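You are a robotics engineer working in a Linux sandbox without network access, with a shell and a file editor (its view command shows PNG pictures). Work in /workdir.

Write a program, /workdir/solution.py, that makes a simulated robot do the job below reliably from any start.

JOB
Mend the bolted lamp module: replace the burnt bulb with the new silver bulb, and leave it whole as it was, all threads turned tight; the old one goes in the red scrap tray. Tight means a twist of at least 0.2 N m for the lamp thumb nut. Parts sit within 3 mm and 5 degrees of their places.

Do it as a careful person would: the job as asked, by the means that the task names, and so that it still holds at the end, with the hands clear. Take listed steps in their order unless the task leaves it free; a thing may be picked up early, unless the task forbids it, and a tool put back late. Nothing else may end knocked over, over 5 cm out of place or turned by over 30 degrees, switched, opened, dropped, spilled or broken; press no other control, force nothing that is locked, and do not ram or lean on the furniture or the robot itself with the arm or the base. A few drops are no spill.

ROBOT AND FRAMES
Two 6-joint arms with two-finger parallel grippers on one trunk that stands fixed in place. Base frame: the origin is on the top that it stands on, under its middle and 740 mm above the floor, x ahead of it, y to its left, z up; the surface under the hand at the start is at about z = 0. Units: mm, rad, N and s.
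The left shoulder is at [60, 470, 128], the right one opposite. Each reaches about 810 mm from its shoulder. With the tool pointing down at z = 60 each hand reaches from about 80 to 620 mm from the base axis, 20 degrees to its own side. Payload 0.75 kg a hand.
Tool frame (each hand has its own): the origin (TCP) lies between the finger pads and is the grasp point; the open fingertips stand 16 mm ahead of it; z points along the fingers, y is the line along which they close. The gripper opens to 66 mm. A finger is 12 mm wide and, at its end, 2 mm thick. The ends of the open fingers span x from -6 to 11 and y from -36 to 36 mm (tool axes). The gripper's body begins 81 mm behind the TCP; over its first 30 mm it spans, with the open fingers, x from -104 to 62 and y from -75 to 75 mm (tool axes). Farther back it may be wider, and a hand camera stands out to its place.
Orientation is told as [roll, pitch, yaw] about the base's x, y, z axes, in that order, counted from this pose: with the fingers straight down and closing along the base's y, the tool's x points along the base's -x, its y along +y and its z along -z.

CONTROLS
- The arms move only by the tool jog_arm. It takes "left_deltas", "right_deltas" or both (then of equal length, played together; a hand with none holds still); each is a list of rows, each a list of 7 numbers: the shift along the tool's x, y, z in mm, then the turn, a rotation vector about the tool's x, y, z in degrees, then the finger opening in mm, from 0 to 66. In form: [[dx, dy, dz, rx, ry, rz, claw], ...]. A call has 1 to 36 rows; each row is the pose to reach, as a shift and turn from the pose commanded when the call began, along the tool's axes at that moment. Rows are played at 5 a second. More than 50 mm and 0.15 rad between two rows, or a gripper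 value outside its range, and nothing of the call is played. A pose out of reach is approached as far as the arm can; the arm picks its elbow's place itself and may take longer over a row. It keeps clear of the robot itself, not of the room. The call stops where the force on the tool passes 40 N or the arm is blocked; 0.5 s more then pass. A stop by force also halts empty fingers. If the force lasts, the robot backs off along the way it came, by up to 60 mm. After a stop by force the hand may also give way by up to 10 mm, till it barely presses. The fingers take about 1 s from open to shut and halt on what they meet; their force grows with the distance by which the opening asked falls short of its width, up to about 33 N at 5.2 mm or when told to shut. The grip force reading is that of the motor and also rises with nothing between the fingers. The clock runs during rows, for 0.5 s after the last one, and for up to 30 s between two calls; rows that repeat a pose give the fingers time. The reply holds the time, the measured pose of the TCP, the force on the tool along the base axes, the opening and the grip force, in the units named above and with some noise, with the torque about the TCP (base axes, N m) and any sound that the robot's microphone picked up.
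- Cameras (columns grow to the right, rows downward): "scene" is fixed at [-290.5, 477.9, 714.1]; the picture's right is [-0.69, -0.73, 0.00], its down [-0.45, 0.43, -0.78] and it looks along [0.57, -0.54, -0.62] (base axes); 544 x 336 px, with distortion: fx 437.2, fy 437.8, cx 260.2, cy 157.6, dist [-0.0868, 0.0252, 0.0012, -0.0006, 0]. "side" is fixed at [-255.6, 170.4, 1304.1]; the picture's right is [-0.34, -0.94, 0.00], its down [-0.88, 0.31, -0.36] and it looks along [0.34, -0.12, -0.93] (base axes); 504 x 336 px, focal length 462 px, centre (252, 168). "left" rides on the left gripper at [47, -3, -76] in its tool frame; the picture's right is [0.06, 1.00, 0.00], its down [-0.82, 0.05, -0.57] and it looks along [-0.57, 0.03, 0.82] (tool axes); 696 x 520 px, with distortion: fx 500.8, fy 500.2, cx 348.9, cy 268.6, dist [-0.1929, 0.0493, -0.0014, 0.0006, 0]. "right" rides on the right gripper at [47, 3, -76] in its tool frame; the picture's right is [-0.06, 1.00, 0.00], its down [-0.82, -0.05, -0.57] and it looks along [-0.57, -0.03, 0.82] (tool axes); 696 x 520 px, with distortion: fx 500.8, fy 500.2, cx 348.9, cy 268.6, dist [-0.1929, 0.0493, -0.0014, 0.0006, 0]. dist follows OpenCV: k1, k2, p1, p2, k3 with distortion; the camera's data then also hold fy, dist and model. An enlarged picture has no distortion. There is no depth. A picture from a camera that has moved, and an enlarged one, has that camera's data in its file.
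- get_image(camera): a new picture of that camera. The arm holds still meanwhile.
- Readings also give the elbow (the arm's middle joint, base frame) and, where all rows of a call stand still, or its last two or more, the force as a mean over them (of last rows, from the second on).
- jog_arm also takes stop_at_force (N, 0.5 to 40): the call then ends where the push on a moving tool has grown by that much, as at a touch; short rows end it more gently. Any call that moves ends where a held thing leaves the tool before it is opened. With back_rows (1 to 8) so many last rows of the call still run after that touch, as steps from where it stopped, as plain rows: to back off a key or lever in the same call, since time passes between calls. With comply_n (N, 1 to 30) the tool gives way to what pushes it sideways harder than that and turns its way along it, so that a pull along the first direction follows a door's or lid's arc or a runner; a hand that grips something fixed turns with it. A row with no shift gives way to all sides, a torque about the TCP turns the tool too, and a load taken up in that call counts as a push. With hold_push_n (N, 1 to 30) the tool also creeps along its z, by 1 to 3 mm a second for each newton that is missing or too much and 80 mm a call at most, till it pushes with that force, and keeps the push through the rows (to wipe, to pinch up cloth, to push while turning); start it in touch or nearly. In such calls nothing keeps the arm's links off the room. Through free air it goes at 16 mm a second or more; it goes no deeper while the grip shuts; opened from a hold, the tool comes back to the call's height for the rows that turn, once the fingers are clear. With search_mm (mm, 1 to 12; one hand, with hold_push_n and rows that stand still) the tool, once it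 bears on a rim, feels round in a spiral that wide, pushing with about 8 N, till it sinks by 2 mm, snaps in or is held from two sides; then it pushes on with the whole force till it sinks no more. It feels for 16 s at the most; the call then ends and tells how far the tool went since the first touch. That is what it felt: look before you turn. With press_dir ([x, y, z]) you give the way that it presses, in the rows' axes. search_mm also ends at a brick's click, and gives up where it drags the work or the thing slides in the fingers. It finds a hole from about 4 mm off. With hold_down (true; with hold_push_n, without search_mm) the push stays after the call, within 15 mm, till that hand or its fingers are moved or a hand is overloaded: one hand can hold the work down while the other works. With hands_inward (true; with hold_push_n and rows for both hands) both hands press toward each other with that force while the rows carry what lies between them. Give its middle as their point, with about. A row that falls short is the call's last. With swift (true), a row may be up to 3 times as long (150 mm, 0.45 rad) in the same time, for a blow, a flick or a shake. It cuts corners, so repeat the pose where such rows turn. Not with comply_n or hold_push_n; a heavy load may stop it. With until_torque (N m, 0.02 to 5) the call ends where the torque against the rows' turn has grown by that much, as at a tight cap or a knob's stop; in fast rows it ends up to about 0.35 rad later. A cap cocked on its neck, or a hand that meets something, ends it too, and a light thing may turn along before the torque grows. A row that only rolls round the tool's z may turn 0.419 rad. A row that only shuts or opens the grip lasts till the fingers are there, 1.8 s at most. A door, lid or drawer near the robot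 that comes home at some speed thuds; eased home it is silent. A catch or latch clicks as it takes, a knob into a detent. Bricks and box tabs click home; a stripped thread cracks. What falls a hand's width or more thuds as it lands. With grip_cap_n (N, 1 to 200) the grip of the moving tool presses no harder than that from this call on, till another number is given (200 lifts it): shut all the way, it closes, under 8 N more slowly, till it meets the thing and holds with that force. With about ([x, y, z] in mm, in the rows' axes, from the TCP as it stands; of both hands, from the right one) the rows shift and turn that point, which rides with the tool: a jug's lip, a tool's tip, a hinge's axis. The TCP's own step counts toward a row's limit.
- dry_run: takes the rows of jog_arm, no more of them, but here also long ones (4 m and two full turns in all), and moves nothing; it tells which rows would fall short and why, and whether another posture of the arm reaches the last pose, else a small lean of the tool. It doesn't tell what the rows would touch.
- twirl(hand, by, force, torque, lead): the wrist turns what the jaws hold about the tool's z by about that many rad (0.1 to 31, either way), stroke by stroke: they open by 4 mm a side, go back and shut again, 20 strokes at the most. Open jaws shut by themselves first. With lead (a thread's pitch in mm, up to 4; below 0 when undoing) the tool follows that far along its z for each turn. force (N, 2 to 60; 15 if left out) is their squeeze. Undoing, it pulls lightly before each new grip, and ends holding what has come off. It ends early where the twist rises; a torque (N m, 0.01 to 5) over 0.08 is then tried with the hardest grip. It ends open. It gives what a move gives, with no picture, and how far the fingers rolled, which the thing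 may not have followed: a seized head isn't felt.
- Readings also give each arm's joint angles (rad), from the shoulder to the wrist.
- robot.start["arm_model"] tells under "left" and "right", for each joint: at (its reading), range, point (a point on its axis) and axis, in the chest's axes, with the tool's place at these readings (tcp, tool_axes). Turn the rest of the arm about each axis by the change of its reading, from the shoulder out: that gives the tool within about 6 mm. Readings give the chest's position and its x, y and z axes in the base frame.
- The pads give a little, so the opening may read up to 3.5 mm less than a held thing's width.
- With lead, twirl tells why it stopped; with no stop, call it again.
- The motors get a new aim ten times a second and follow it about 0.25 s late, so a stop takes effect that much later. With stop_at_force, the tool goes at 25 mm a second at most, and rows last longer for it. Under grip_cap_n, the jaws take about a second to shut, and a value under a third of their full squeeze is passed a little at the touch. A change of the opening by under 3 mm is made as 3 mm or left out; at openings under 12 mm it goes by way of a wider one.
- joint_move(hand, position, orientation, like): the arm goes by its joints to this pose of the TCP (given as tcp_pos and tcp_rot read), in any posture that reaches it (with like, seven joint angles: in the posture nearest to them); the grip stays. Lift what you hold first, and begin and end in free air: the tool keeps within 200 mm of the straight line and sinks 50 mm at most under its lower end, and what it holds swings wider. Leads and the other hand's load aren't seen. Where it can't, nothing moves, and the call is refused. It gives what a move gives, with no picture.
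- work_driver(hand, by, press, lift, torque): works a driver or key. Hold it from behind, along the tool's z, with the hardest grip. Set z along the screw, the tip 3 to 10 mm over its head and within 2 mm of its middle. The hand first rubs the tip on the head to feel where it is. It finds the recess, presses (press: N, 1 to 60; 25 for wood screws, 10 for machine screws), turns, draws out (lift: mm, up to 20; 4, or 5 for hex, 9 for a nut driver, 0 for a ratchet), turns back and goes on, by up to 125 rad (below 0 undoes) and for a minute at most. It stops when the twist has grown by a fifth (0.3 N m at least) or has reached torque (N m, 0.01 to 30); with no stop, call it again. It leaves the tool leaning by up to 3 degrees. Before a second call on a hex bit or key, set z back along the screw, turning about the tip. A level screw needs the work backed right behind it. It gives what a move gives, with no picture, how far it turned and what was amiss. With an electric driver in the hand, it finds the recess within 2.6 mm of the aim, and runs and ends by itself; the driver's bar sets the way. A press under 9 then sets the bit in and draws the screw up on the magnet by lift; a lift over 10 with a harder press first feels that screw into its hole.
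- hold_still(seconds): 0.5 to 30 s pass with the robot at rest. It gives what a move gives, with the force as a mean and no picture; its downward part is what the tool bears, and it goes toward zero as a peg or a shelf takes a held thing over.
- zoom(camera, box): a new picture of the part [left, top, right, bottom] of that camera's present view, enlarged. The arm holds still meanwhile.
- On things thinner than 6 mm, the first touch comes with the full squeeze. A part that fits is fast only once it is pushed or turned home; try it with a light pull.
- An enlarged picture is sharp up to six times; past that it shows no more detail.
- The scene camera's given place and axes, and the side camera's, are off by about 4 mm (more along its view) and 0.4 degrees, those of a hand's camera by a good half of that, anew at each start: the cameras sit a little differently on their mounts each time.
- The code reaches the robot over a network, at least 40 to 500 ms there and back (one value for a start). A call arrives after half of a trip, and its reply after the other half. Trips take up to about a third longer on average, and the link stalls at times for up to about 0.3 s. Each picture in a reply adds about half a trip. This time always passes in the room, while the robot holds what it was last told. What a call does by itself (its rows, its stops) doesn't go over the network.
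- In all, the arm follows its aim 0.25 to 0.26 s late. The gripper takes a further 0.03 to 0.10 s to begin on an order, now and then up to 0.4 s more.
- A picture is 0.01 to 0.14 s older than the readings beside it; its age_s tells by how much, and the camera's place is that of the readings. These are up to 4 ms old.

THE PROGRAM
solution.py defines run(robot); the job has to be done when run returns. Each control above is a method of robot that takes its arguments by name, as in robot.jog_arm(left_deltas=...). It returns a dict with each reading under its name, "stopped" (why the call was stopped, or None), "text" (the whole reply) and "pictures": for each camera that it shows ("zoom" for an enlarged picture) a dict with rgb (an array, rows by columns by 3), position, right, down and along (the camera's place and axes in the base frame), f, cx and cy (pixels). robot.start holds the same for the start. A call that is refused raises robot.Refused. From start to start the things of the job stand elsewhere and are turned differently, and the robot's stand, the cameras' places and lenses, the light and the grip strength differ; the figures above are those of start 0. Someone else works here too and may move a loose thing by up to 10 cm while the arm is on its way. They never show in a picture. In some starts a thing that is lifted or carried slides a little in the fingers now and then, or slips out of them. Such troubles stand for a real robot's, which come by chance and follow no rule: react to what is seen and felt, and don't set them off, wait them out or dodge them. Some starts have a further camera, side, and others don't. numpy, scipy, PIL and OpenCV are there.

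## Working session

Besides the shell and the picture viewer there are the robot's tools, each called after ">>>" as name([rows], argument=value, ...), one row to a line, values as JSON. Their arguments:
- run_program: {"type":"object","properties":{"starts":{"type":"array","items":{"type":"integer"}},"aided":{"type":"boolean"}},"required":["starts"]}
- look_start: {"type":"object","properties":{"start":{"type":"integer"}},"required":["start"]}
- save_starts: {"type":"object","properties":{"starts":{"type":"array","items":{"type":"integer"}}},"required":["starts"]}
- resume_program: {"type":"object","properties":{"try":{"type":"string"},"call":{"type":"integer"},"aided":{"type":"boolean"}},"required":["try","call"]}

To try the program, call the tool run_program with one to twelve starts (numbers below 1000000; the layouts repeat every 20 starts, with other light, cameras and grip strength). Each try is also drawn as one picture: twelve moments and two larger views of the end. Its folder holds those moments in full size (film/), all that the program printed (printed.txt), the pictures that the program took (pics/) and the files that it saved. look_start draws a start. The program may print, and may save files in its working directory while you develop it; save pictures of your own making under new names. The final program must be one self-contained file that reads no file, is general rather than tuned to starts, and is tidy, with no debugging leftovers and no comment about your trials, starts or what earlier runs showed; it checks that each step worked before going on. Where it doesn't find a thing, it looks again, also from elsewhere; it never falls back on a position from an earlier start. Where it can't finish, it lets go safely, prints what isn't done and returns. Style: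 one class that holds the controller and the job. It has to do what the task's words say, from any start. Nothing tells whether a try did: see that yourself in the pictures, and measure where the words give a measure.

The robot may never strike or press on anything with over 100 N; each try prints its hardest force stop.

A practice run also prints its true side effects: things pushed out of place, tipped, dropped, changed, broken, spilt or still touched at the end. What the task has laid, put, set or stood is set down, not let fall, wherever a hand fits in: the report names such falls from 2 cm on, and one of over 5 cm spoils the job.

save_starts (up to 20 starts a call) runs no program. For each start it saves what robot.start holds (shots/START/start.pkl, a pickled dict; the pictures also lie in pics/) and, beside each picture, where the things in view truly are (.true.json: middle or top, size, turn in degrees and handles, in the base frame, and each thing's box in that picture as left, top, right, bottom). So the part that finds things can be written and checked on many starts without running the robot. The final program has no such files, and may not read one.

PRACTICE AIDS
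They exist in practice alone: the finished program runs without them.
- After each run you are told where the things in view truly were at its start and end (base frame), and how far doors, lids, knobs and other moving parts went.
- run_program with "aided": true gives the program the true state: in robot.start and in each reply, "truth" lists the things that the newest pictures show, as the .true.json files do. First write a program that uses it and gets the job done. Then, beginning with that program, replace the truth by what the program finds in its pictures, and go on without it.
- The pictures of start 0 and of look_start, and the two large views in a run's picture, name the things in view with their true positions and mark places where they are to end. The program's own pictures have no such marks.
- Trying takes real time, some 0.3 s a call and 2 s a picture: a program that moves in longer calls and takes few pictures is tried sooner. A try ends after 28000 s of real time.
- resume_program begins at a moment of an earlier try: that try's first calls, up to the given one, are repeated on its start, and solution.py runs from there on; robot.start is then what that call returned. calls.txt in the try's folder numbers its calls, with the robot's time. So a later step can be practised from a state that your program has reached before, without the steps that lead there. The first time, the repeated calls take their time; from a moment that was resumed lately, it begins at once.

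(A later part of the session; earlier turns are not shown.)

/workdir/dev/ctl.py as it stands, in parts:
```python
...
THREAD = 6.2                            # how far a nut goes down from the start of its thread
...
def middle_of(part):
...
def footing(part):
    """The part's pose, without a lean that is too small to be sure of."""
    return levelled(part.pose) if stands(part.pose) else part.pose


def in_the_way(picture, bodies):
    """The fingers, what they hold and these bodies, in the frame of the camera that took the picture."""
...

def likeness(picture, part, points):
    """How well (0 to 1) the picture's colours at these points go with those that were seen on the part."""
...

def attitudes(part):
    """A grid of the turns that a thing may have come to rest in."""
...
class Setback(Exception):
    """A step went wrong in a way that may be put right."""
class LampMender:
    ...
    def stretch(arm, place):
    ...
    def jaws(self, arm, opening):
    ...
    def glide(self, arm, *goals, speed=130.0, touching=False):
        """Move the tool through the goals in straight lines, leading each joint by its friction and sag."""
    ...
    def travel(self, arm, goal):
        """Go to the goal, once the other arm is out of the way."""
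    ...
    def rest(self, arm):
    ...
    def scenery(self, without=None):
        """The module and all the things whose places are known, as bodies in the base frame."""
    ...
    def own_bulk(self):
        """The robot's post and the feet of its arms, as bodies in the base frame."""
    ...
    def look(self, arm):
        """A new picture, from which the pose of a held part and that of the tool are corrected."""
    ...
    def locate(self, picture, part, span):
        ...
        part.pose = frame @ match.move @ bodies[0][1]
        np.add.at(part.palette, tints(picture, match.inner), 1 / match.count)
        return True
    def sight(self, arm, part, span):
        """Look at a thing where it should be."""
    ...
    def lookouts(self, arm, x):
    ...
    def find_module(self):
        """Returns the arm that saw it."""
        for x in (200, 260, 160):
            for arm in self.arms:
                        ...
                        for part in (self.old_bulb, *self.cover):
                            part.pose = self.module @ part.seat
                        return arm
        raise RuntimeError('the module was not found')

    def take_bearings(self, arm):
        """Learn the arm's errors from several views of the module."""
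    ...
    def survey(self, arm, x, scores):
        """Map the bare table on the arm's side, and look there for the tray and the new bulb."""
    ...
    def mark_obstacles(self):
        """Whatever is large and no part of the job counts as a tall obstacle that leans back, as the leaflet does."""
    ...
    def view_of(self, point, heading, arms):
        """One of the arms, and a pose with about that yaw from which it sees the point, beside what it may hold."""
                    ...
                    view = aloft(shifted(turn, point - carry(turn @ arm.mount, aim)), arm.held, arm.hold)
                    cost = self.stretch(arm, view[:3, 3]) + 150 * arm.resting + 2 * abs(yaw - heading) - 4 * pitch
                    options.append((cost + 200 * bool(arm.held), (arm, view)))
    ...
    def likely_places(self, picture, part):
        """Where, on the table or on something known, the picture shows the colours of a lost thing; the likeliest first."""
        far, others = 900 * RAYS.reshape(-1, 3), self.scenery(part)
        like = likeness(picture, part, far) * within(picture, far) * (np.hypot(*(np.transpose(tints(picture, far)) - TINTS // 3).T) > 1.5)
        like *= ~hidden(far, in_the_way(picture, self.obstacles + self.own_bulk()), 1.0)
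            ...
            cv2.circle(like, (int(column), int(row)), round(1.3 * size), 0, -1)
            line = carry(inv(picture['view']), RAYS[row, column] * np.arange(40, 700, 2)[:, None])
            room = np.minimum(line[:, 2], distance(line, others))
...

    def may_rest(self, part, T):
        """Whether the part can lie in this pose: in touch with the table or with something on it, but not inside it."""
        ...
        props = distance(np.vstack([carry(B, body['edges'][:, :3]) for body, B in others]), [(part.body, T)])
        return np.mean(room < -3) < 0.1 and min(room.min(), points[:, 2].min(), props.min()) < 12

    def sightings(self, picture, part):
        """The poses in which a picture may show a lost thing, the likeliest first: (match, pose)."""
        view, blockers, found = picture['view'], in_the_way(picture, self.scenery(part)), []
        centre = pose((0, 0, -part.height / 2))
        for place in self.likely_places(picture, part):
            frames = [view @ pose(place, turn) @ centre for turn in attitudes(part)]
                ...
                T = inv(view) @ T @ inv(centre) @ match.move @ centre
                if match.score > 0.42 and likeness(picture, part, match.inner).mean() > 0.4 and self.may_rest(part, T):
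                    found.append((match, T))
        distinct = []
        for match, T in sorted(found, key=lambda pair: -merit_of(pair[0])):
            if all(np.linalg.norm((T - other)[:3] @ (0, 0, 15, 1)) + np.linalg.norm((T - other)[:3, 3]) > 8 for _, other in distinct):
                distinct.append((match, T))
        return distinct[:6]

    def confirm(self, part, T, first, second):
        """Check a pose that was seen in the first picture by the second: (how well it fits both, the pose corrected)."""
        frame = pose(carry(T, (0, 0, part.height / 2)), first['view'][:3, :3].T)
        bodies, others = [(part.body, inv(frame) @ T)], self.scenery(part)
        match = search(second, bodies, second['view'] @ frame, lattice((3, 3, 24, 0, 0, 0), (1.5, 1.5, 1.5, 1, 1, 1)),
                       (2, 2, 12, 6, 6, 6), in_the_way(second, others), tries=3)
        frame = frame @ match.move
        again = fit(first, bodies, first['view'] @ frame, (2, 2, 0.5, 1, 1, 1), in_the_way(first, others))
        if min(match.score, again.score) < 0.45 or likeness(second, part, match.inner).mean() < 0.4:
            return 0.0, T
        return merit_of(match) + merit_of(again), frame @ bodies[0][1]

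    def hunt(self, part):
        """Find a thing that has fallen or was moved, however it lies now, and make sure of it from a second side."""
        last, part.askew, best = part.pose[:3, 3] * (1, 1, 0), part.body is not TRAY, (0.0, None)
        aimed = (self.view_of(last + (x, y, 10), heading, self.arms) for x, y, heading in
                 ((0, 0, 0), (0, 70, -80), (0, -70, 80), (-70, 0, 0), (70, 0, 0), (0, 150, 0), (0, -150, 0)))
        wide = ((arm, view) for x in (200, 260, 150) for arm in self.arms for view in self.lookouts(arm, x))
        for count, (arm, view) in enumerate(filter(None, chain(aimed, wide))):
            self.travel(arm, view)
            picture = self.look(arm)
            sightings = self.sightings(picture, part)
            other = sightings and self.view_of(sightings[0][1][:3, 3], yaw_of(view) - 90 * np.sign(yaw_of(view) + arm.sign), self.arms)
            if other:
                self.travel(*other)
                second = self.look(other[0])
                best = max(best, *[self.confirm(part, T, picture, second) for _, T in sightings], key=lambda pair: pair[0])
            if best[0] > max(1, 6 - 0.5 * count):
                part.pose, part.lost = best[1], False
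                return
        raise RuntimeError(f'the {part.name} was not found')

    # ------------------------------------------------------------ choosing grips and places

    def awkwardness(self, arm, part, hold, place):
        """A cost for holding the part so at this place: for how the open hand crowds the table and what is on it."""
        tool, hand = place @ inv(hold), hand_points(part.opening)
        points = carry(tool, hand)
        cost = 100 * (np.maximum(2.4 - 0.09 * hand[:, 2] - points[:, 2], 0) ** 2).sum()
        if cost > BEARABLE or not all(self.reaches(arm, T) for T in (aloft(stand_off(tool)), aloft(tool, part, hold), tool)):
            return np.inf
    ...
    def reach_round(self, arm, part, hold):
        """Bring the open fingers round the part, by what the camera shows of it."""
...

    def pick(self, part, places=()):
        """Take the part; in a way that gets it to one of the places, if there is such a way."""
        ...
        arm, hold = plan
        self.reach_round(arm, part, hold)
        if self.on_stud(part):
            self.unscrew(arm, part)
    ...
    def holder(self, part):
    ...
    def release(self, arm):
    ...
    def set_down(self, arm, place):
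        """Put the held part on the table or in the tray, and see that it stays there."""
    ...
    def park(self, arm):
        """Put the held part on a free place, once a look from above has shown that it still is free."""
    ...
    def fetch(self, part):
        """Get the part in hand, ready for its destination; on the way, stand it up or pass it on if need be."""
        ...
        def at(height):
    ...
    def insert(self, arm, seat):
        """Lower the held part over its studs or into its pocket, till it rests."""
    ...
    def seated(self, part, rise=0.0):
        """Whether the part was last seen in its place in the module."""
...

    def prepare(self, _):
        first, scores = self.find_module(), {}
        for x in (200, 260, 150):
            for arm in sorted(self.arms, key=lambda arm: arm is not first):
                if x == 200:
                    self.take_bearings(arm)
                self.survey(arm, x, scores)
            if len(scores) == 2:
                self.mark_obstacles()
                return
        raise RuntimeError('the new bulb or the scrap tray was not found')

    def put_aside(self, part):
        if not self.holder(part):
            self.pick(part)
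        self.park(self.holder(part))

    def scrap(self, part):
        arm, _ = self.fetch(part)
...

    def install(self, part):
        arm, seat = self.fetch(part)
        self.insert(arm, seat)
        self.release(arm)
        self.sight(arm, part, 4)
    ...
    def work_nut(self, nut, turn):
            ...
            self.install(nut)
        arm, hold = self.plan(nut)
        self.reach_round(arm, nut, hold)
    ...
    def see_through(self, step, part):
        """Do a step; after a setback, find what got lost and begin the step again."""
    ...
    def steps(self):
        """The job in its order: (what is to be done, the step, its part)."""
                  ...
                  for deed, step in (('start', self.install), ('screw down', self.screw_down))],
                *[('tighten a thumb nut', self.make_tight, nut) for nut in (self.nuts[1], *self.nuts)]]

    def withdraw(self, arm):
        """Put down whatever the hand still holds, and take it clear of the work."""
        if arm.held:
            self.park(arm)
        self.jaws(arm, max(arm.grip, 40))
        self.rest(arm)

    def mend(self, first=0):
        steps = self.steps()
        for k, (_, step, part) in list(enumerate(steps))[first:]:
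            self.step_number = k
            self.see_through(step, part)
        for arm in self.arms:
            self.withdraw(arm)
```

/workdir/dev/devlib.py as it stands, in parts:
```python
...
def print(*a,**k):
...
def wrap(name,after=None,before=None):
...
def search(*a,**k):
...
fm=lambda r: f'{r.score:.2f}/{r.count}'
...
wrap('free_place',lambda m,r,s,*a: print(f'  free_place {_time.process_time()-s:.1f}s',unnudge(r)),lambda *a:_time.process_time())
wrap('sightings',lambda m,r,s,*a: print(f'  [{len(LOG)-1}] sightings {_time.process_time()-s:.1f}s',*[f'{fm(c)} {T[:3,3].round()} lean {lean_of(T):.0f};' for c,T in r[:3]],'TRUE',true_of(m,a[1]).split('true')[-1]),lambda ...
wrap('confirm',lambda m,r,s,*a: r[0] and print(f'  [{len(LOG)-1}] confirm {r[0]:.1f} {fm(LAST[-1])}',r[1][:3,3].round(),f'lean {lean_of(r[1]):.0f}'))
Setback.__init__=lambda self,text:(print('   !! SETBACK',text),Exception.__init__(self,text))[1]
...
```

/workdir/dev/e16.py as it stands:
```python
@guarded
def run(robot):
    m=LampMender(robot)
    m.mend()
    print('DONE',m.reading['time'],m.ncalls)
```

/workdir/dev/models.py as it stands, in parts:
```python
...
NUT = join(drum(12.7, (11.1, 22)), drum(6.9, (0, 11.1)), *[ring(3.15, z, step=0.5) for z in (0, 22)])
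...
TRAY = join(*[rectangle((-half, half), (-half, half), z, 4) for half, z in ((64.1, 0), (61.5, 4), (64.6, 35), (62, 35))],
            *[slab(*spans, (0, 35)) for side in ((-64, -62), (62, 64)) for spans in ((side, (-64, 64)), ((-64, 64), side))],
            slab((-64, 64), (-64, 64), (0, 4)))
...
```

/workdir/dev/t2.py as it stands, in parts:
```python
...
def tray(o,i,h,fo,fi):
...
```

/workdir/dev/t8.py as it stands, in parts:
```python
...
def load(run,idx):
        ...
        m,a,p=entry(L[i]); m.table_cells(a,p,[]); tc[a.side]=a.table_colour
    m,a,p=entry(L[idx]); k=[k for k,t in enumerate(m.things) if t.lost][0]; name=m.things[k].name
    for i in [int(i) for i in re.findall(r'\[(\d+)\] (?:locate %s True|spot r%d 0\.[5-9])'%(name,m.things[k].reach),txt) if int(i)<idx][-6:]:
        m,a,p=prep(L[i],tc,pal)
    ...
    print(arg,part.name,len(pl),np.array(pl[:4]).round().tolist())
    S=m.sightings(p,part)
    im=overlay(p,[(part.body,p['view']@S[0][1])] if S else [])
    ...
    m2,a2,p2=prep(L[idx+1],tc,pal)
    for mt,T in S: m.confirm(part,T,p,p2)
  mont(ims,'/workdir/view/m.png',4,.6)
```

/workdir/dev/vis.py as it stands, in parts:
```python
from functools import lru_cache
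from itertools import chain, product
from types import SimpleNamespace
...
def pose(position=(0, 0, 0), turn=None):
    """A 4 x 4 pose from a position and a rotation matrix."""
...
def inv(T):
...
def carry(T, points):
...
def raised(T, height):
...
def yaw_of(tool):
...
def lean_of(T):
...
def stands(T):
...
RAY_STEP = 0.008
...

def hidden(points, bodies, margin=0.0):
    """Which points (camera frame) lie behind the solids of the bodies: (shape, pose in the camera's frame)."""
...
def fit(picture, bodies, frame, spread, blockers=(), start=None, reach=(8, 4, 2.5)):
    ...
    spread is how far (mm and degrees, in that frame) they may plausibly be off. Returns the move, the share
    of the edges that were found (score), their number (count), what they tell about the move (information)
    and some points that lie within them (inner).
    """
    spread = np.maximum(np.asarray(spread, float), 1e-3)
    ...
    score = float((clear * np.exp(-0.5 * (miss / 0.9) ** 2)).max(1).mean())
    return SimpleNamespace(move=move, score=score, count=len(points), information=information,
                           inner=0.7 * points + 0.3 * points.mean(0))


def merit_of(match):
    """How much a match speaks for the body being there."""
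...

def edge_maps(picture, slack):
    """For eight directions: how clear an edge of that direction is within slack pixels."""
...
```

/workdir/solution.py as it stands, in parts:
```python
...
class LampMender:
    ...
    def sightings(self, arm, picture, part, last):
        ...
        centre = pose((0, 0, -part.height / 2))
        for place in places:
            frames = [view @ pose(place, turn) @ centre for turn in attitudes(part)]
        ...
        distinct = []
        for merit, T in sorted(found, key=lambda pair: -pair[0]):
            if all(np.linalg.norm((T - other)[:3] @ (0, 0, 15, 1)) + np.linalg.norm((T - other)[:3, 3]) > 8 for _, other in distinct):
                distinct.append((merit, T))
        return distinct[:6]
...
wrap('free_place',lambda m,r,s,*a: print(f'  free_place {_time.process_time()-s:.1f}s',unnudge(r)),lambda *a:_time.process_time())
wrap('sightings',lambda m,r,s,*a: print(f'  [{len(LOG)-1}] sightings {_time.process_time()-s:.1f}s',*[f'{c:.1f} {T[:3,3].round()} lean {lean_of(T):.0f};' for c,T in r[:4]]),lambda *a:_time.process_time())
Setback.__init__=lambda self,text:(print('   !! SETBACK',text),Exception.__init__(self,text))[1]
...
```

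View /workdir/view/m.png

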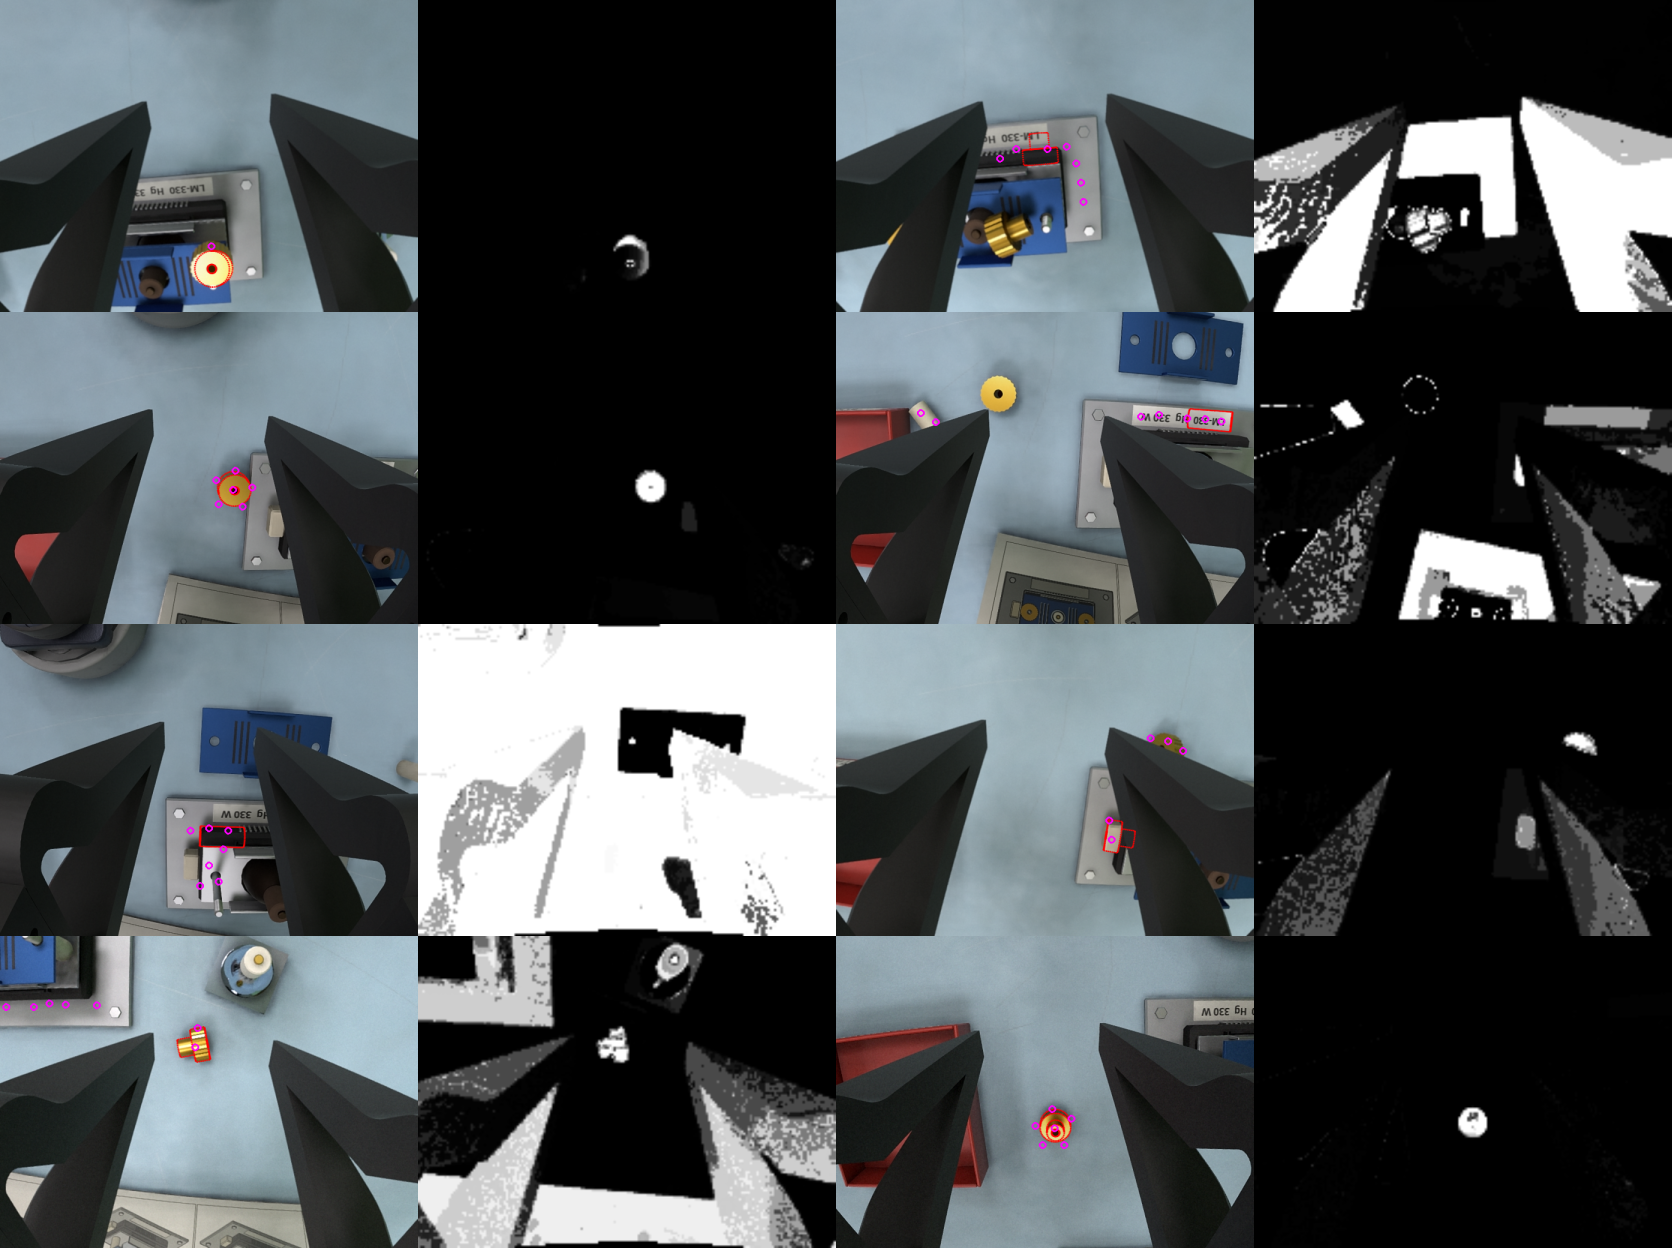

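```bash
cd /workdir/dev; cat > ed.py <<'E'
class Ed:
    def __init__(s,f): s.f=f; s.c=open(f).read()
    def rep(s,a,b,n=1):
        assert s.c.count(a)>=1,('missing',a)
        if n: assert s.c.count(a)==n,(a,s.c.count(a))
        s.c=s.c.replace(a,b)
    def between(s,a,b,new):
        i=s.c.index(a); j=s.c.index(b,i); s.c=s.c[:i]+new+s.c[j:]
    def save(s): open(s.f,'w').write(s.c)
E
python3 - <<'E'
from ed import Ed
v=Ed('vis.py')
v.rep("""    of the edges that were found (score), their number (count), what they tell about the move (information)
    and some points that lie within them (inner).
""","""    of the edges that were found (score), their points and number (count) and what they tell about the move (information).
""")
v.rep("""count=len(points), information=information,
                           inner=0.7 * points + 0.3 * points.mean(0))""","""points=points, count=len(points), information=information)""")
v.rep("""def hidden(points, bodies, margin=0.0):""",'''def palette(picture, points):
    """How often each tint occurs at these points."""
    table = np.zeros((TINTS, TINTS))
    np.add.at(table, tints(picture, points), 1 / max(len(points), 1))
    return cv2.GaussianBlur(table, (0, 0), 1.0)


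def hidden(points, bodies, margin=0.0):''')
v.save()
c=Ed('ctl.py')
c.between('def likeness(','def attitudes','''def inside(picture, match):
    """Points within the matched outline that the hand does not hide."""
    points = 0.7 * match.points + 0.3 * match.points.mean(0)
    return points[~hidden(points, picture['hand'], 1.0)]


def likeness(picture, part, points):
    """How much more (0 to 1) the colours at these points are like the part's than like the rest of the picture's."""
    if 'palette' not in picture:
        picture['palette'] = palette(picture, RAYS[::2, ::2].reshape(-1, 3) * 900)
    own = part.palette / part.palette.sum()
    return (own / (own + picture['palette'] + 1e-4))[tints(picture, points)] ** 2


def evidence(picture, part, match):
    """How much a match speaks for the part being there, by its edges and its colours."""
    if match.score < 0.42:
        return 0.0
    return (match.score - 0.3) * np.sqrt(match.count) * min(1, 0.3 + likeness(picture, part, inside(picture, match)).mean())


''')
c.rep("np.add.at(part.palette, tints(picture, match.inner), 1 / match.count)","part.palette += palette(picture, inside(picture, match))")
c.between("        like = likeness(picture, part, far) * within","            line = carry(inv(picture['view'])",'''        like = likeness(picture, part, far) * within(picture, far) * (1 - 0.6 * hidden(far, in_the_way(picture, others), 1.0))
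        like = (like * ~hidden(far, in_the_way(picture, self.obstacles + self.own_bulk()), 1.0)).reshape(RAYS.shape[:2])
        size, places = (part.reach + part.height / 2) / 500 / RAY_STEP, []
        for _ in range(6):
            around = cv2.GaussianBlur(like, (0, 0), size / 2)
            row, column = np.unravel_index(np.argmax(around), around.shape)
            if around[row, column] < 0.06:
                break
            cv2.circle(like, (int(column), int(row)), round(1.3 * size), 0, -1)
''')
c.rep("def may_rest(self, part, T):","def may_rest(self, part, T, slack):")
c.rep("props.min()) < 12","props.min()) < slack")
c.rep("the likeliest first: (match, pose).","the likeliest first: (evidence, pose).")
c.rep("""                if match.score > 0.42 and likeness(picture, part, match.inner).mean() > 0.4 and self.may_rest(part, T):
                    found.append((match, T))
""","""                if evidence(picture, part, match) > 1 and self.may_rest(part, T, 12):
                    found.append((evidence(picture, part, match), T))
""")
c.rep("for match, T in sorted(found, key=lambda pair: -merit_of(pair[0])):","for merit, T in sorted(found, key=lambda pair: -pair[0]):")
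c.rep("distinct.append((match, T))","distinct.append((merit, T))")
c.between("        if min(match.score, again.score) < 0.45","    def hunt(",'''        merits, T = (evidence(first, part, again), evidence(second, part, match)), frame @ bodies[0][1]
        return sum(merits) * (min(merits) > 1 and self.may_rest(part, T, 4.5)), T

''')
c.rep("max(1, 6 - 0.5 * count)","max(3, 9 - 0.7 * count)")
c.save()
v=Ed('vis.py'); v.between("def merit_of","def edge_maps",""); v.save()
d=Ed('devlib.py'); d.rep("f'{fm(c)} {T[:3,3].round()}","f'{c:.1f} {T[:3,3].round()}"); d.save()
E
sed -i 's/if int(i)<idx\]\[-6:\]/if int(i)<min(idx,first)][-4:]/; s/^    m,a,p=entry(L\[idx\]); k=/    first=min(int(i) for i in re.findall(r"\\[(\\d+)\\] sightings",txt) if int(i)>idx-11)\n    m,a,p=entry(L[idx]); k=/' t8.py
python3 t8.py 024_start11:15 024_start11:22 024_start12:22 024_start12:50 024_start12:60 024_start18:22 024_start4:15 024_start4:26 2>&1 | sed 's/  */ /g' | cut -c1-220
```

```text
024_start11:15 thumb nut 2 [[219.0, -0.0, 76.0], [239.0, 3.0, 75.0]]
 [-1] sightings 1.9s 4.0 [224. -4. 68.] lean 1; 2.5 [255. -0. 44.] lean 34; 1.5 [246. -10. 54.] lean 30; TRUE [229.0, -7.0, 79.0] 50.0 0
 [-1] confirm 7.5 0.71/104 [225. -3. 65.] lean 0
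024_start11:22 thumb nut 3 [[248.0, -31.0, 76.0], [262.0, -32.0, 76.0], [245.0, -17.0, 77.0]]
 [-1] sightings 2.6s 4.5 [241. -14. 81.] lean 88; 2.4 [253. -44. 83.] lean 92; 2.2 [237. -7. 79.] lean 79; TRUE [250.0, -28.0, 80.0] 21.0 90
 [-1] confirm 8.6 0.67/131 [241. -14. 82.] lean 94
 [-1] confirm 5.4 0.67/95 [254. -45. 82.] lean 87
 [-1] confirm 5.4 0.66/94 [254. -45. 82.] lean 87
 [-1] confirm 4.7 0.60/102 [254. -45. 82.] lean 87
 [-1] confirm 8.1 0.65/131 [241. -16. 83.] lean 89
024_start12:22 thumb nut 1 [[188.0, 52.0, 8.0]]
 [-1] sightings 1.3s 6.3 [185. 51. -2.] lean 1; 5.5 [193. 53. -6.] lean 19; TRUE [172.0, 51.0, 11.0] 49.0 0
 [-1] confirm 12.6 0.85/133 [184. 51. -2.] lean 0
 [-1] confirm 12.6 0.85/132 [185. 51. -2.] lean 1
024_start12:50 spacer sleeve 2 [[173.0, -61.0, 10.0], [213.0, 81.0, 31.0]]
 [-1] sightings 1.6s 4.9 [193. -52. -5.] lean 78; 3.2 [168. -53. 16.] lean 73; 1.2 [202. -77. 13.] lean 92; TRUE [166.0, -57.0, 7.0] -53.0 90
 [-1] confirm 2.7 0.64/13 [170. -80. 13.] lean 89
024_start12:60 spacer sleeve 4 [[204.0, 88.0, 31.0], [116.0, 262.0, 32.0], [193.0, 135.0, 49.0], [208.0, 136.0, 61.0]]
 [-1] sightings 1.9s 2.7 [120. 276. -1.] lean 9; 1.6 [188. 153. 47.] lean 71; 1.4 [196. 85. 15.] lean 72; TRUE [112.0, 277.0, 16.0] -106.0 0
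024_start18:22 thumb nut 2 [[171.0, 132.0, 8.0], [246.0, 87.0, 31.0]]
 [-1] sightings 1.5s 3.6 [249. 106. 28.] lean 106; 2.3 [248. 74. 19.] lean 71; 1.2 [236. 92. 29.] lean 64; TRUE [175.0, 127.0, 11.0] -139.0 63
024_start4:15 thumb nut 3 [[221.0, 147.0, 10.0], [163.0, 181.0, 68.0], [206.0, 150.0, 10.0]]
 [-1] sightings 2.4s 6.0 [222. 135. 13.] lean 90; 2.8 [215. 156. 11.] lean 88; 1.2 [167. 177. 95.] lean 162; TRUE [217.0, 135.0, 12.0] 13.0 90
 [-1] confirm 11.3 0.73/148 [222. 135. 12.] lean 90
 [-1] confirm 5.7 0.57/153 [217. 153. 8.] lean 79
024_start4:26 thumb nut 1 [[201.0, -152.0, 8.0]]
 [-1] sightings 1.4s 6.6 [ 202. -151. 21.] lean 180; 2.4 [ 191. -149. 23.] lean 146; 1.9 [ 193. -154. 20.] lean 146; TRUE 
 [-1] confirm 13.0 0.78/178 [ 202. -151. 21.] lean 180
```

View /workdir/view/m.png

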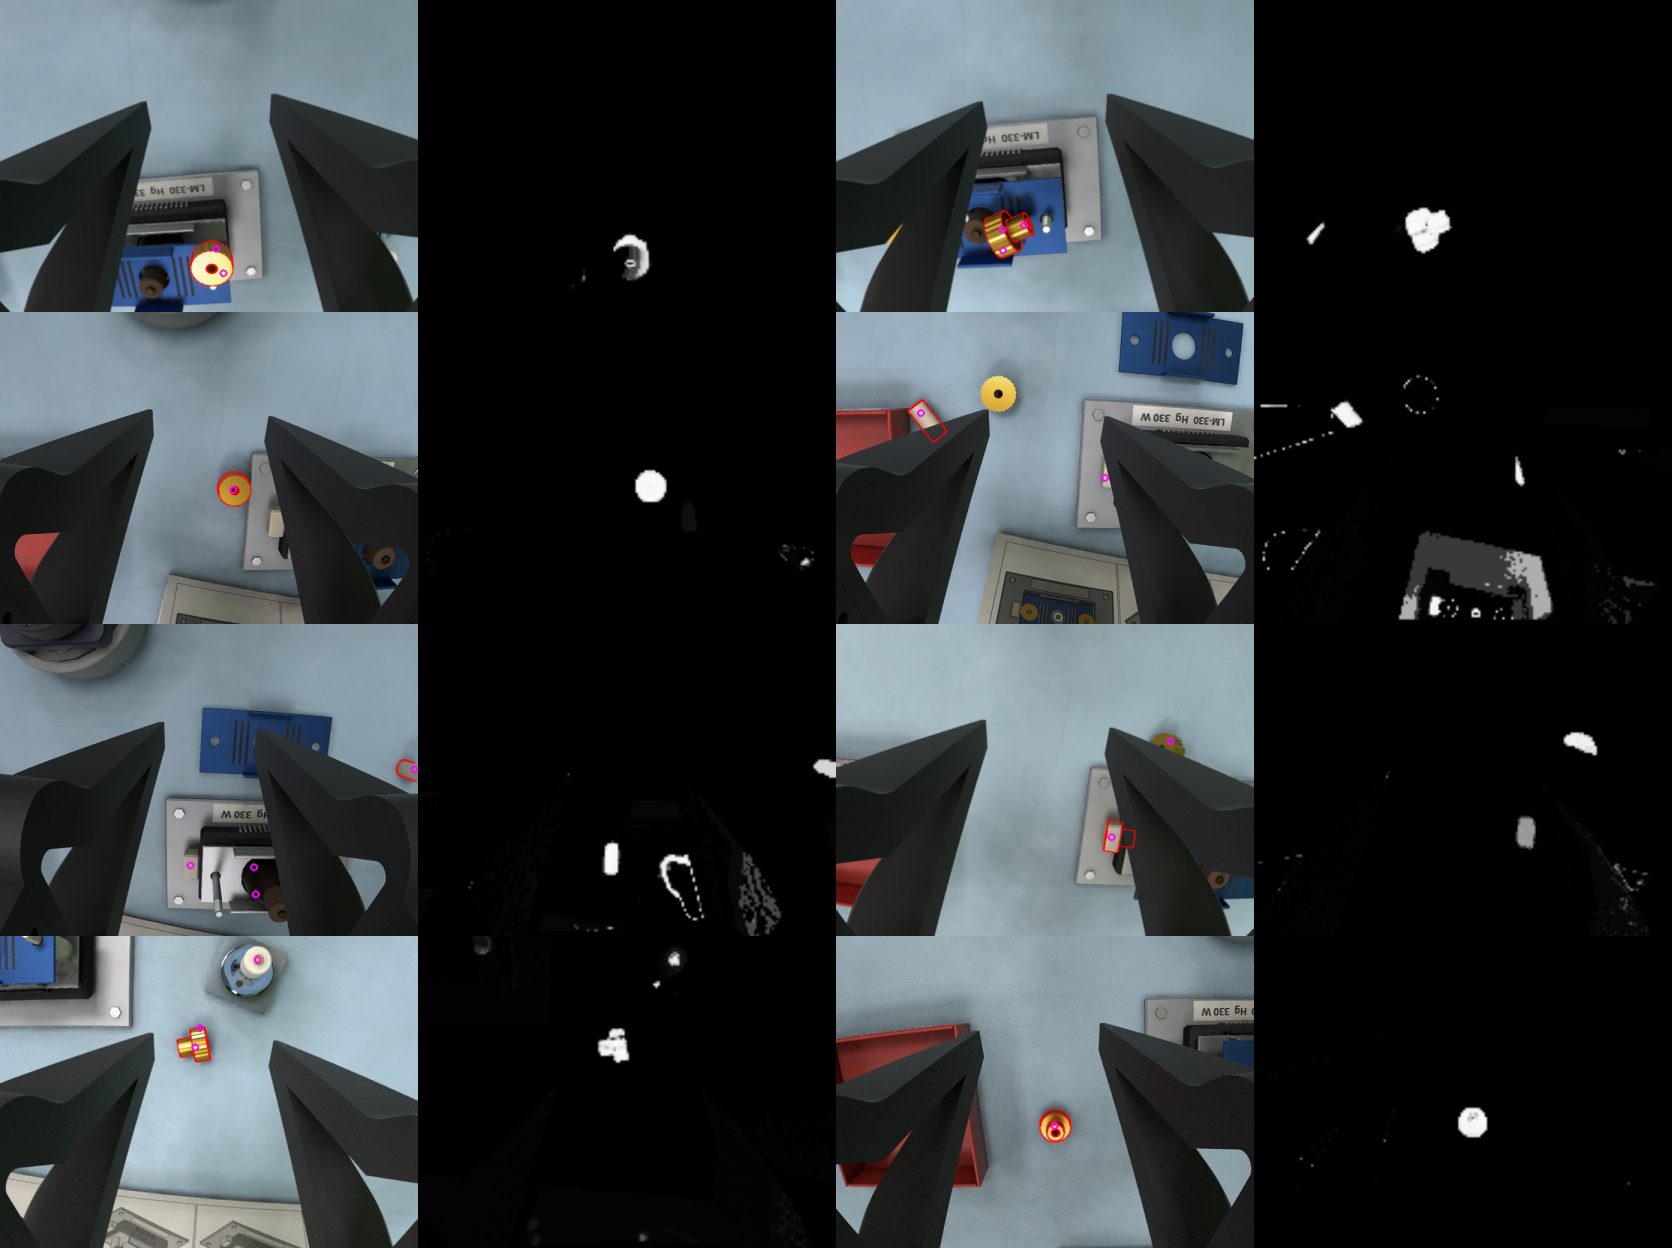

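```bash
cd /workdir/dev; python3 - <<'E'
from ed import Ed
c=Ed('ctl.py')
c.rep("def sightings(self, picture, part):","def sightings(self, picture, part, places):")
c.rep("for place in self.likely_places(picture, part):","for place in places:")
c.rep("the likeliest first: (evidence, pose).","the likeliest first.")
c.between("        distinct = []\n","    def confirm(","""        distinct = []
        for _, T in sorted(found, key=lambda pair: -pair[0]):
            if all(np.linalg.norm((T - other)[:3] @ (0, 0, 15, 1)) + np.linalg.norm((T - other)[:3, 3]) > 8 for other in distinct):
                distinct.append(T)
        return distinct[:5]

""")
c.between("    def confirm(","    # ------------------------------------------------------------ choosing grips",'''    def confirm(self, part, T, first, second):
        """Check a pose that was seen in the first picture by a second one: (the evidence of both, the pose corrected)."""
        middle = carry(T, (0, 0, part.height / 2))
        a, b = (middle - inv(picture['view'])[:3, 3] for picture in (first, second))
        if a @ b > 0.98 * np.linalg.norm(a) * np.linalg.norm(b):
            return 0.0, T
        frame = pose(middle, Rotation.align_vectors([a], [(0, 0, 1)])[0].as_matrix())
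        bodies, others = [(part.body, inv(frame) @ T)], self.scenery(part)
        match = search(second, bodies, second['view'] @ frame, lattice((3, 3, 24, 0, 0, 0), (1.5, 1.5, 1.5, 1, 1, 1)),
                       (2, 2, 12, 6, 6, 6), in_the_way(second, others), tries=3)
        frame = frame @ match.move
        again = fit(first, bodies, first['view'] @ frame, (2, 2, 0.5, 1, 1, 1), in_the_way(first, others))
        merits, T = (evidence(first, part, again), evidence(second, part, match)), frame @ bodies[0][1]
        return sum(merits) * (min(merits) > 1.5 and self.may_rest(part, T, 4.5)), T

    def hunt(self, part):
        """Find a thing that has fallen or was moved, however it lies now: look about, and follow up each lead from two sides."""
        last, part.askew = part.pose[:3, 3] * (1, 1, 0), part.body is not TRAY
        views = [self.view_of(last + (x, y, 10), heading, self.arms) for x, y, heading in
                 ((0, 0, 0), (0, 80, -80), (0, -80, 80), (-80, 0, 0), (80, 0, 0), (0, 170, 0), (0, -170, 0))]
        views += [(arm, view) for x in (200, 260, 150) for arm in self.arms for view in self.lookouts(arm, x)]
        pictures, leads, best = [], [], (0.0, None)
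        while any(views) and len(pictures) < 50:
            (arm, view), *views = filter(None, views)
            self.travel(arm, view)
            picture = self.look(arm)
            places = self.likely_places(picture, part)
            sightings = self.sightings(picture, part, places)
            best = max([best, *[self.confirm(part, T, picture, earlier) for T in sightings for earlier in pictures[-3:]]],
                       key=lambda pair: pair[0])
            pictures.append(picture)
            if best[0] > max(4, 10 - 0.4 * len(pictures)):
                part.pose, part.lost = best[1], False
                return
            for lead in [T[:3, 3] for T in sightings[:1]] + places[:2]:
                if all(np.linalg.norm(lead - other) > 25 + 0.5 * part.reach for other in leads):
                    leads.append(lead)
                    views[:0] = [self.view_of(lead, yaw_of(view) + turn, self.arms) for turn in (-60, 60)]
                    break
        raise RuntimeError(f'the {part.name} was not found')

''')
c.rep('''    """The part's pose, without a lean that is too small to be sure of."""
    return levelled(part.pose) if stands(part.pose) else part.pose
''','''    """The part's pose, without a lean that is too small to be sure of, and not below the table."""
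    T = levelled(part.pose) if stands(part.pose) else part.pose
    return raised(T, max(0, -lowest(part.body, T)))
''')
c.rep("cost = self.stretch(arm, view[:3, 3]) + 150 * arm.resting + 2 * abs(yaw - heading) - 4 * pitch","cost = self.stretch(arm, view[:3, 3]) + 150 * arm.resting + 4 * abs(yaw - heading) - 4 * pitch")
# the job
c.between("    def prepare(self, _):","    def put_aside",'''    def prepare(self, _):
        if self.module is None:
            self.find_module()
        scores = {}
        for x in (200, 260, 150):
            for arm in sorted(self.arms, key=lambda arm: arm.resting):
                if x == 200:
                    self.take_bearings(arm)
                self.survey(arm, x, scores)
            if len(scores) == 2:
                self.mark_obstacles()
                return
        raise RuntimeError('the new bulb or the scrap tray was not found')

''')
c.rep('''        """Returns the arm that saw it."""
''','')
c.rep("""                            part.pose = self.module @ part.seat
                        return arm
""","""                            part.pose = self.module @ part.seat
                        return
""")
c.between("    def scrap(self, part):","    def install(",'''    def inspect(self, part):
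        """Look from above whether a thing is still where it was."""
        arm = min(self.arms, key=lambda arm: arm.resting)
        view = self.view_of(middle_of(part), yaw_of(self.tool(arm)), self.arms)
        if not view:
            raise RuntimeError(f'the {part.name} is out of sight')
        self.travel(*view)
        self.sight(view[0], part, 14)

    def scrapped(self, part):
        place = carry(inv(self.tray.pose), middle_of(part))
        return not self.holder(part) and np.abs(place[:2]).max() < 55 and place[2] < 45

    def scrap(self, part):
        if self.scrapped(part):
            self.inspect(self.tray)
            self.inspect(part)
        if not self.scrapped(part):
            self.fetch(part)
            self.inspect(self.tray)
            self.set_down(*self.fetch(part))

''')
c.rep("""        arm, seat = self.fetch(part)
        self.insert(arm, seat)
""","""        if not self.holder(part) and self.seated(part, THREAD * (part.body is NUT)):
            return
        arm, seat = self.fetch(part)
        self.insert(arm, seat)
""")
c.between("    def pick(self, part, places=()):","        self.reach_round(arm, part, hold)\n        if self.on_stud",'''    def grip_for(self, part, places=()):
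        """The arm and the hold for the part; such that they get it to one of the places, if there are such."""
        plan = (places and stands(part.pose) and self.plan(part, places)) or self.plan(part)
        if not plan:
            part.lost = True
            raise Setback(f'the {part.name} cannot be gripped where it lies')
        return plan

    def pick(self, part, places=()):
        arm, hold = self.grip_for(part, places)
''')
c.rep("arm, hold = self.plan(nut)","arm, hold = self.grip_for(nut)")
c.rep("""                *[('tighten a thumb nut', self.make_tight, nut) for nut in (self.nuts[1], *self.nuts)]]
""","""                *[('tighten a thumb nut', self.make_tight, nut) for nut in (self.nuts[1], *self.nuts)],
                ('see that the burnt bulb is still in the scrap tray', self.scrap, self.old_bulb)]
""")
i=c.c.index("    def withdraw(self, arm):")
c.c=c.c[:i]+'''    def withdraw(self, arm):
        """Put down whatever the hand still holds, on a free place or else right below it, and take the hand clear."""
        with suppress(Setback):
            if arm.held:
                self.park(arm)
        with suppress(Setback):
            if arm.held:
                tool = self.tool(arm)
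                self.glide(arm, raised(tool, -lowest(arm.held.body, tool @ arm.hold)), speed=15, touching=True)
                self.release(arm)
        with suppress(Setback):
            self.jaws(arm, max(arm.grip, 40))
            self.rest(arm)

    def mend(self):
        left = self.steps()
        try:
            while left:
                self.see_through(*left[0][1:])
                del left[0]
        except Exception as error:
            print(f'Stopped because {error}. Not done: ' + '; '.join(deed for deed, *_ in left) + '.')
        for arm in self.arms:
            self.withdraw(arm)
        if not left:
            print('The lamp module is mended, and the burnt bulb is in the scrap tray.')


def run(robot):
    LampMender(robot).mend()
'''
c.save()
v=Ed('vis.py'); v.rep("from functools import lru_cache\nfrom itertools import chain, product","from contextlib import suppress\nfrom functools import lru_cache\nfrom itertools import product"); v.save()
d=Ed('devlib.py'); d.rep("*[f'{c:.1f} {T[:3,3].round()} lean {lean_of(T):.0f};' for c,T in r[:3]]","np.round(a[2][:2]).tolist(),*[f'{T[:3,3].round()} lean {lean_of(T):.0f};' for T in r[:2]]")
d.rep("wrap('confirm',lambda m,r,s,*a: r[0] and print(","wrap('confirm',lambda m,r,s,*a: r[0]>4 and print(")
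d.c+='''
def all_steps(m,k0=0,last=None):
    st=m.steps()
    for k in range(k0,last or len(st)):
        m.step_number=k; m.see_through(st[k][1],st[k][2])
    for arm in m.arms: m.withdraw(arm)
    print('DONE',m.reading['time'],m.ncalls)
'''
d.save()
open('e16.py','w').write("@guarded\ndef run(robot):\n    all_steps(LampMender(robot))\n")
t=Ed('t8.py'); t.rep("S=m.sightings(p,part)","S=m.sightings(p,part,pl)"); t.rep("S[0][1]","S[0]"); t.rep("for mt,T in S","for T in S"); t.save()
E
python3 t8.py 024_start12:33 022_start18:45 022_start18:55 022_start18:61 022_start8:63 024_start11:18 2>&1 | sed 's/  */ /g' | cut -c1-220
```

```text
024_start12:33 heat shield 4 [[121.0, 162.0, 10.0], [131.0, 106.0, 8.0], [196.0, 149.0, 73.0], [179.0, 146.0, 95.0]]
 [-1] sightings 37.2s [[121.0, 162.0, 10.0], [131.0, 106.0, 8.0]] [128. 140. 3.] lean 6; [127. 142. 6.] lean 22; TRUE [116.0, 142.0, 11.0] -79.0 5
 [-1] confirm 21.9 0.79/507 [128. 141. 3.] lean 6
 [-1] confirm 22.0 0.79/505 [128. 141. 3.] lean 6
022_start18:45 bulb clamp 9 [[233.0, 157.0, 42.0], [222.0, 153.0, 97.0], [273.0, 119.0, 32.0], [246.0, 127.0, 102.0]]
 [-1] sightings 98.5s [[233.0, 157.0, 42.0], [222.0, 153.0, 97.0]] [196. 143. 59.] lean 88; [196. 155. 52.] lean 88; TRUE [249.0, 151.0, 39.0] -90.0 0
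 [-1] confirm 16.8 0.82/418 [253. 154. 30.] lean 1
sol:567: RuntimeWarning: invalid value encountered in divide
022_start18:55 burnt bulb 6 [[145.0, -4.0, 11.0], [145.0, -4.0, 11.0], [145.0, -4.0, 11.0], [145.0, -4.0, 11.0]]
 [-1] sightings 10.3s [[145.0, -4.0, 11.0], [145.0, -4.0, 11.0]] TRUE [250.0, 150.0, 52.0] -90.0 0
/workdir/dev/t8.py:41: RuntimeWarning: invalid value encountered in cast
 ims+=[im,cv2.cvtColor(cv2.resize(np.uint8(like*255),(696,520)),cv2.COLOR_GRAY2BGR)]
022_start18:61 scrap tray 8 [[256.0, -137.0, 8.0], [250.0, -136.0, 36.0], [214.0, -79.0, 10.0], [213.0, -84.0, 37.0]]
 [-1] sightings 5.1s [[256.0, -137.0, 8.0], [250.0, -136.0, 36.0]] [ 267. -137. -1.] lean 1; TRUE [270.0, -140.0, 18.0] -90.0 0
 [-1] confirm 15.0 0.74/349 [ 267. -137. -0.] lean 0
022_start8:63 bulb clamp 9 [[171.0, -89.0, 9.0], [237.0, -86.0, 8.0], [161.0, 77.0, 15.0], [162.0, 53.0, 52.0]]
 [-1] sightings 90.5s [[171.0, -89.0, 9.0], [237.0, -86.0, 8.0]] [205. -85. -3.] lean 2; [207. -85. 9.] lean 169; TRUE [205.0, -63.0, 9.0] -1.0 0
 [-1] confirm 10.9 0.67/425 [204. -84. -1.] lean 1
024_start11:18 thumb nut 4 [[228.0, 0.0, 75.0], [243.0, -76.0, 97.0], [237.0, -4.0, 84.0], [220.0, -12.0, 76.0]]
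 [-1] sightings 2.3s [[228.0, 0.0, 75.0], [243.0, -76.0, 97.0]] [224. -4. 68.] lean 0; [251. 4. 46.] lean 32; TRUE [229.0, -7.0, 79.0] 50.0 0
 [-1] confirm 10.1 0.71/135 [224. -4. 67.] lean 2
 [-1] confirm 9.8 0.70/134 [225. -3. 66.] lean 2
 [-1] confirm 9.8 0.70/135 [225. -3. 66.] lean 2
 [-1] confirm 10.0 0.71/134 [225. -4. 67.] lean 2
```

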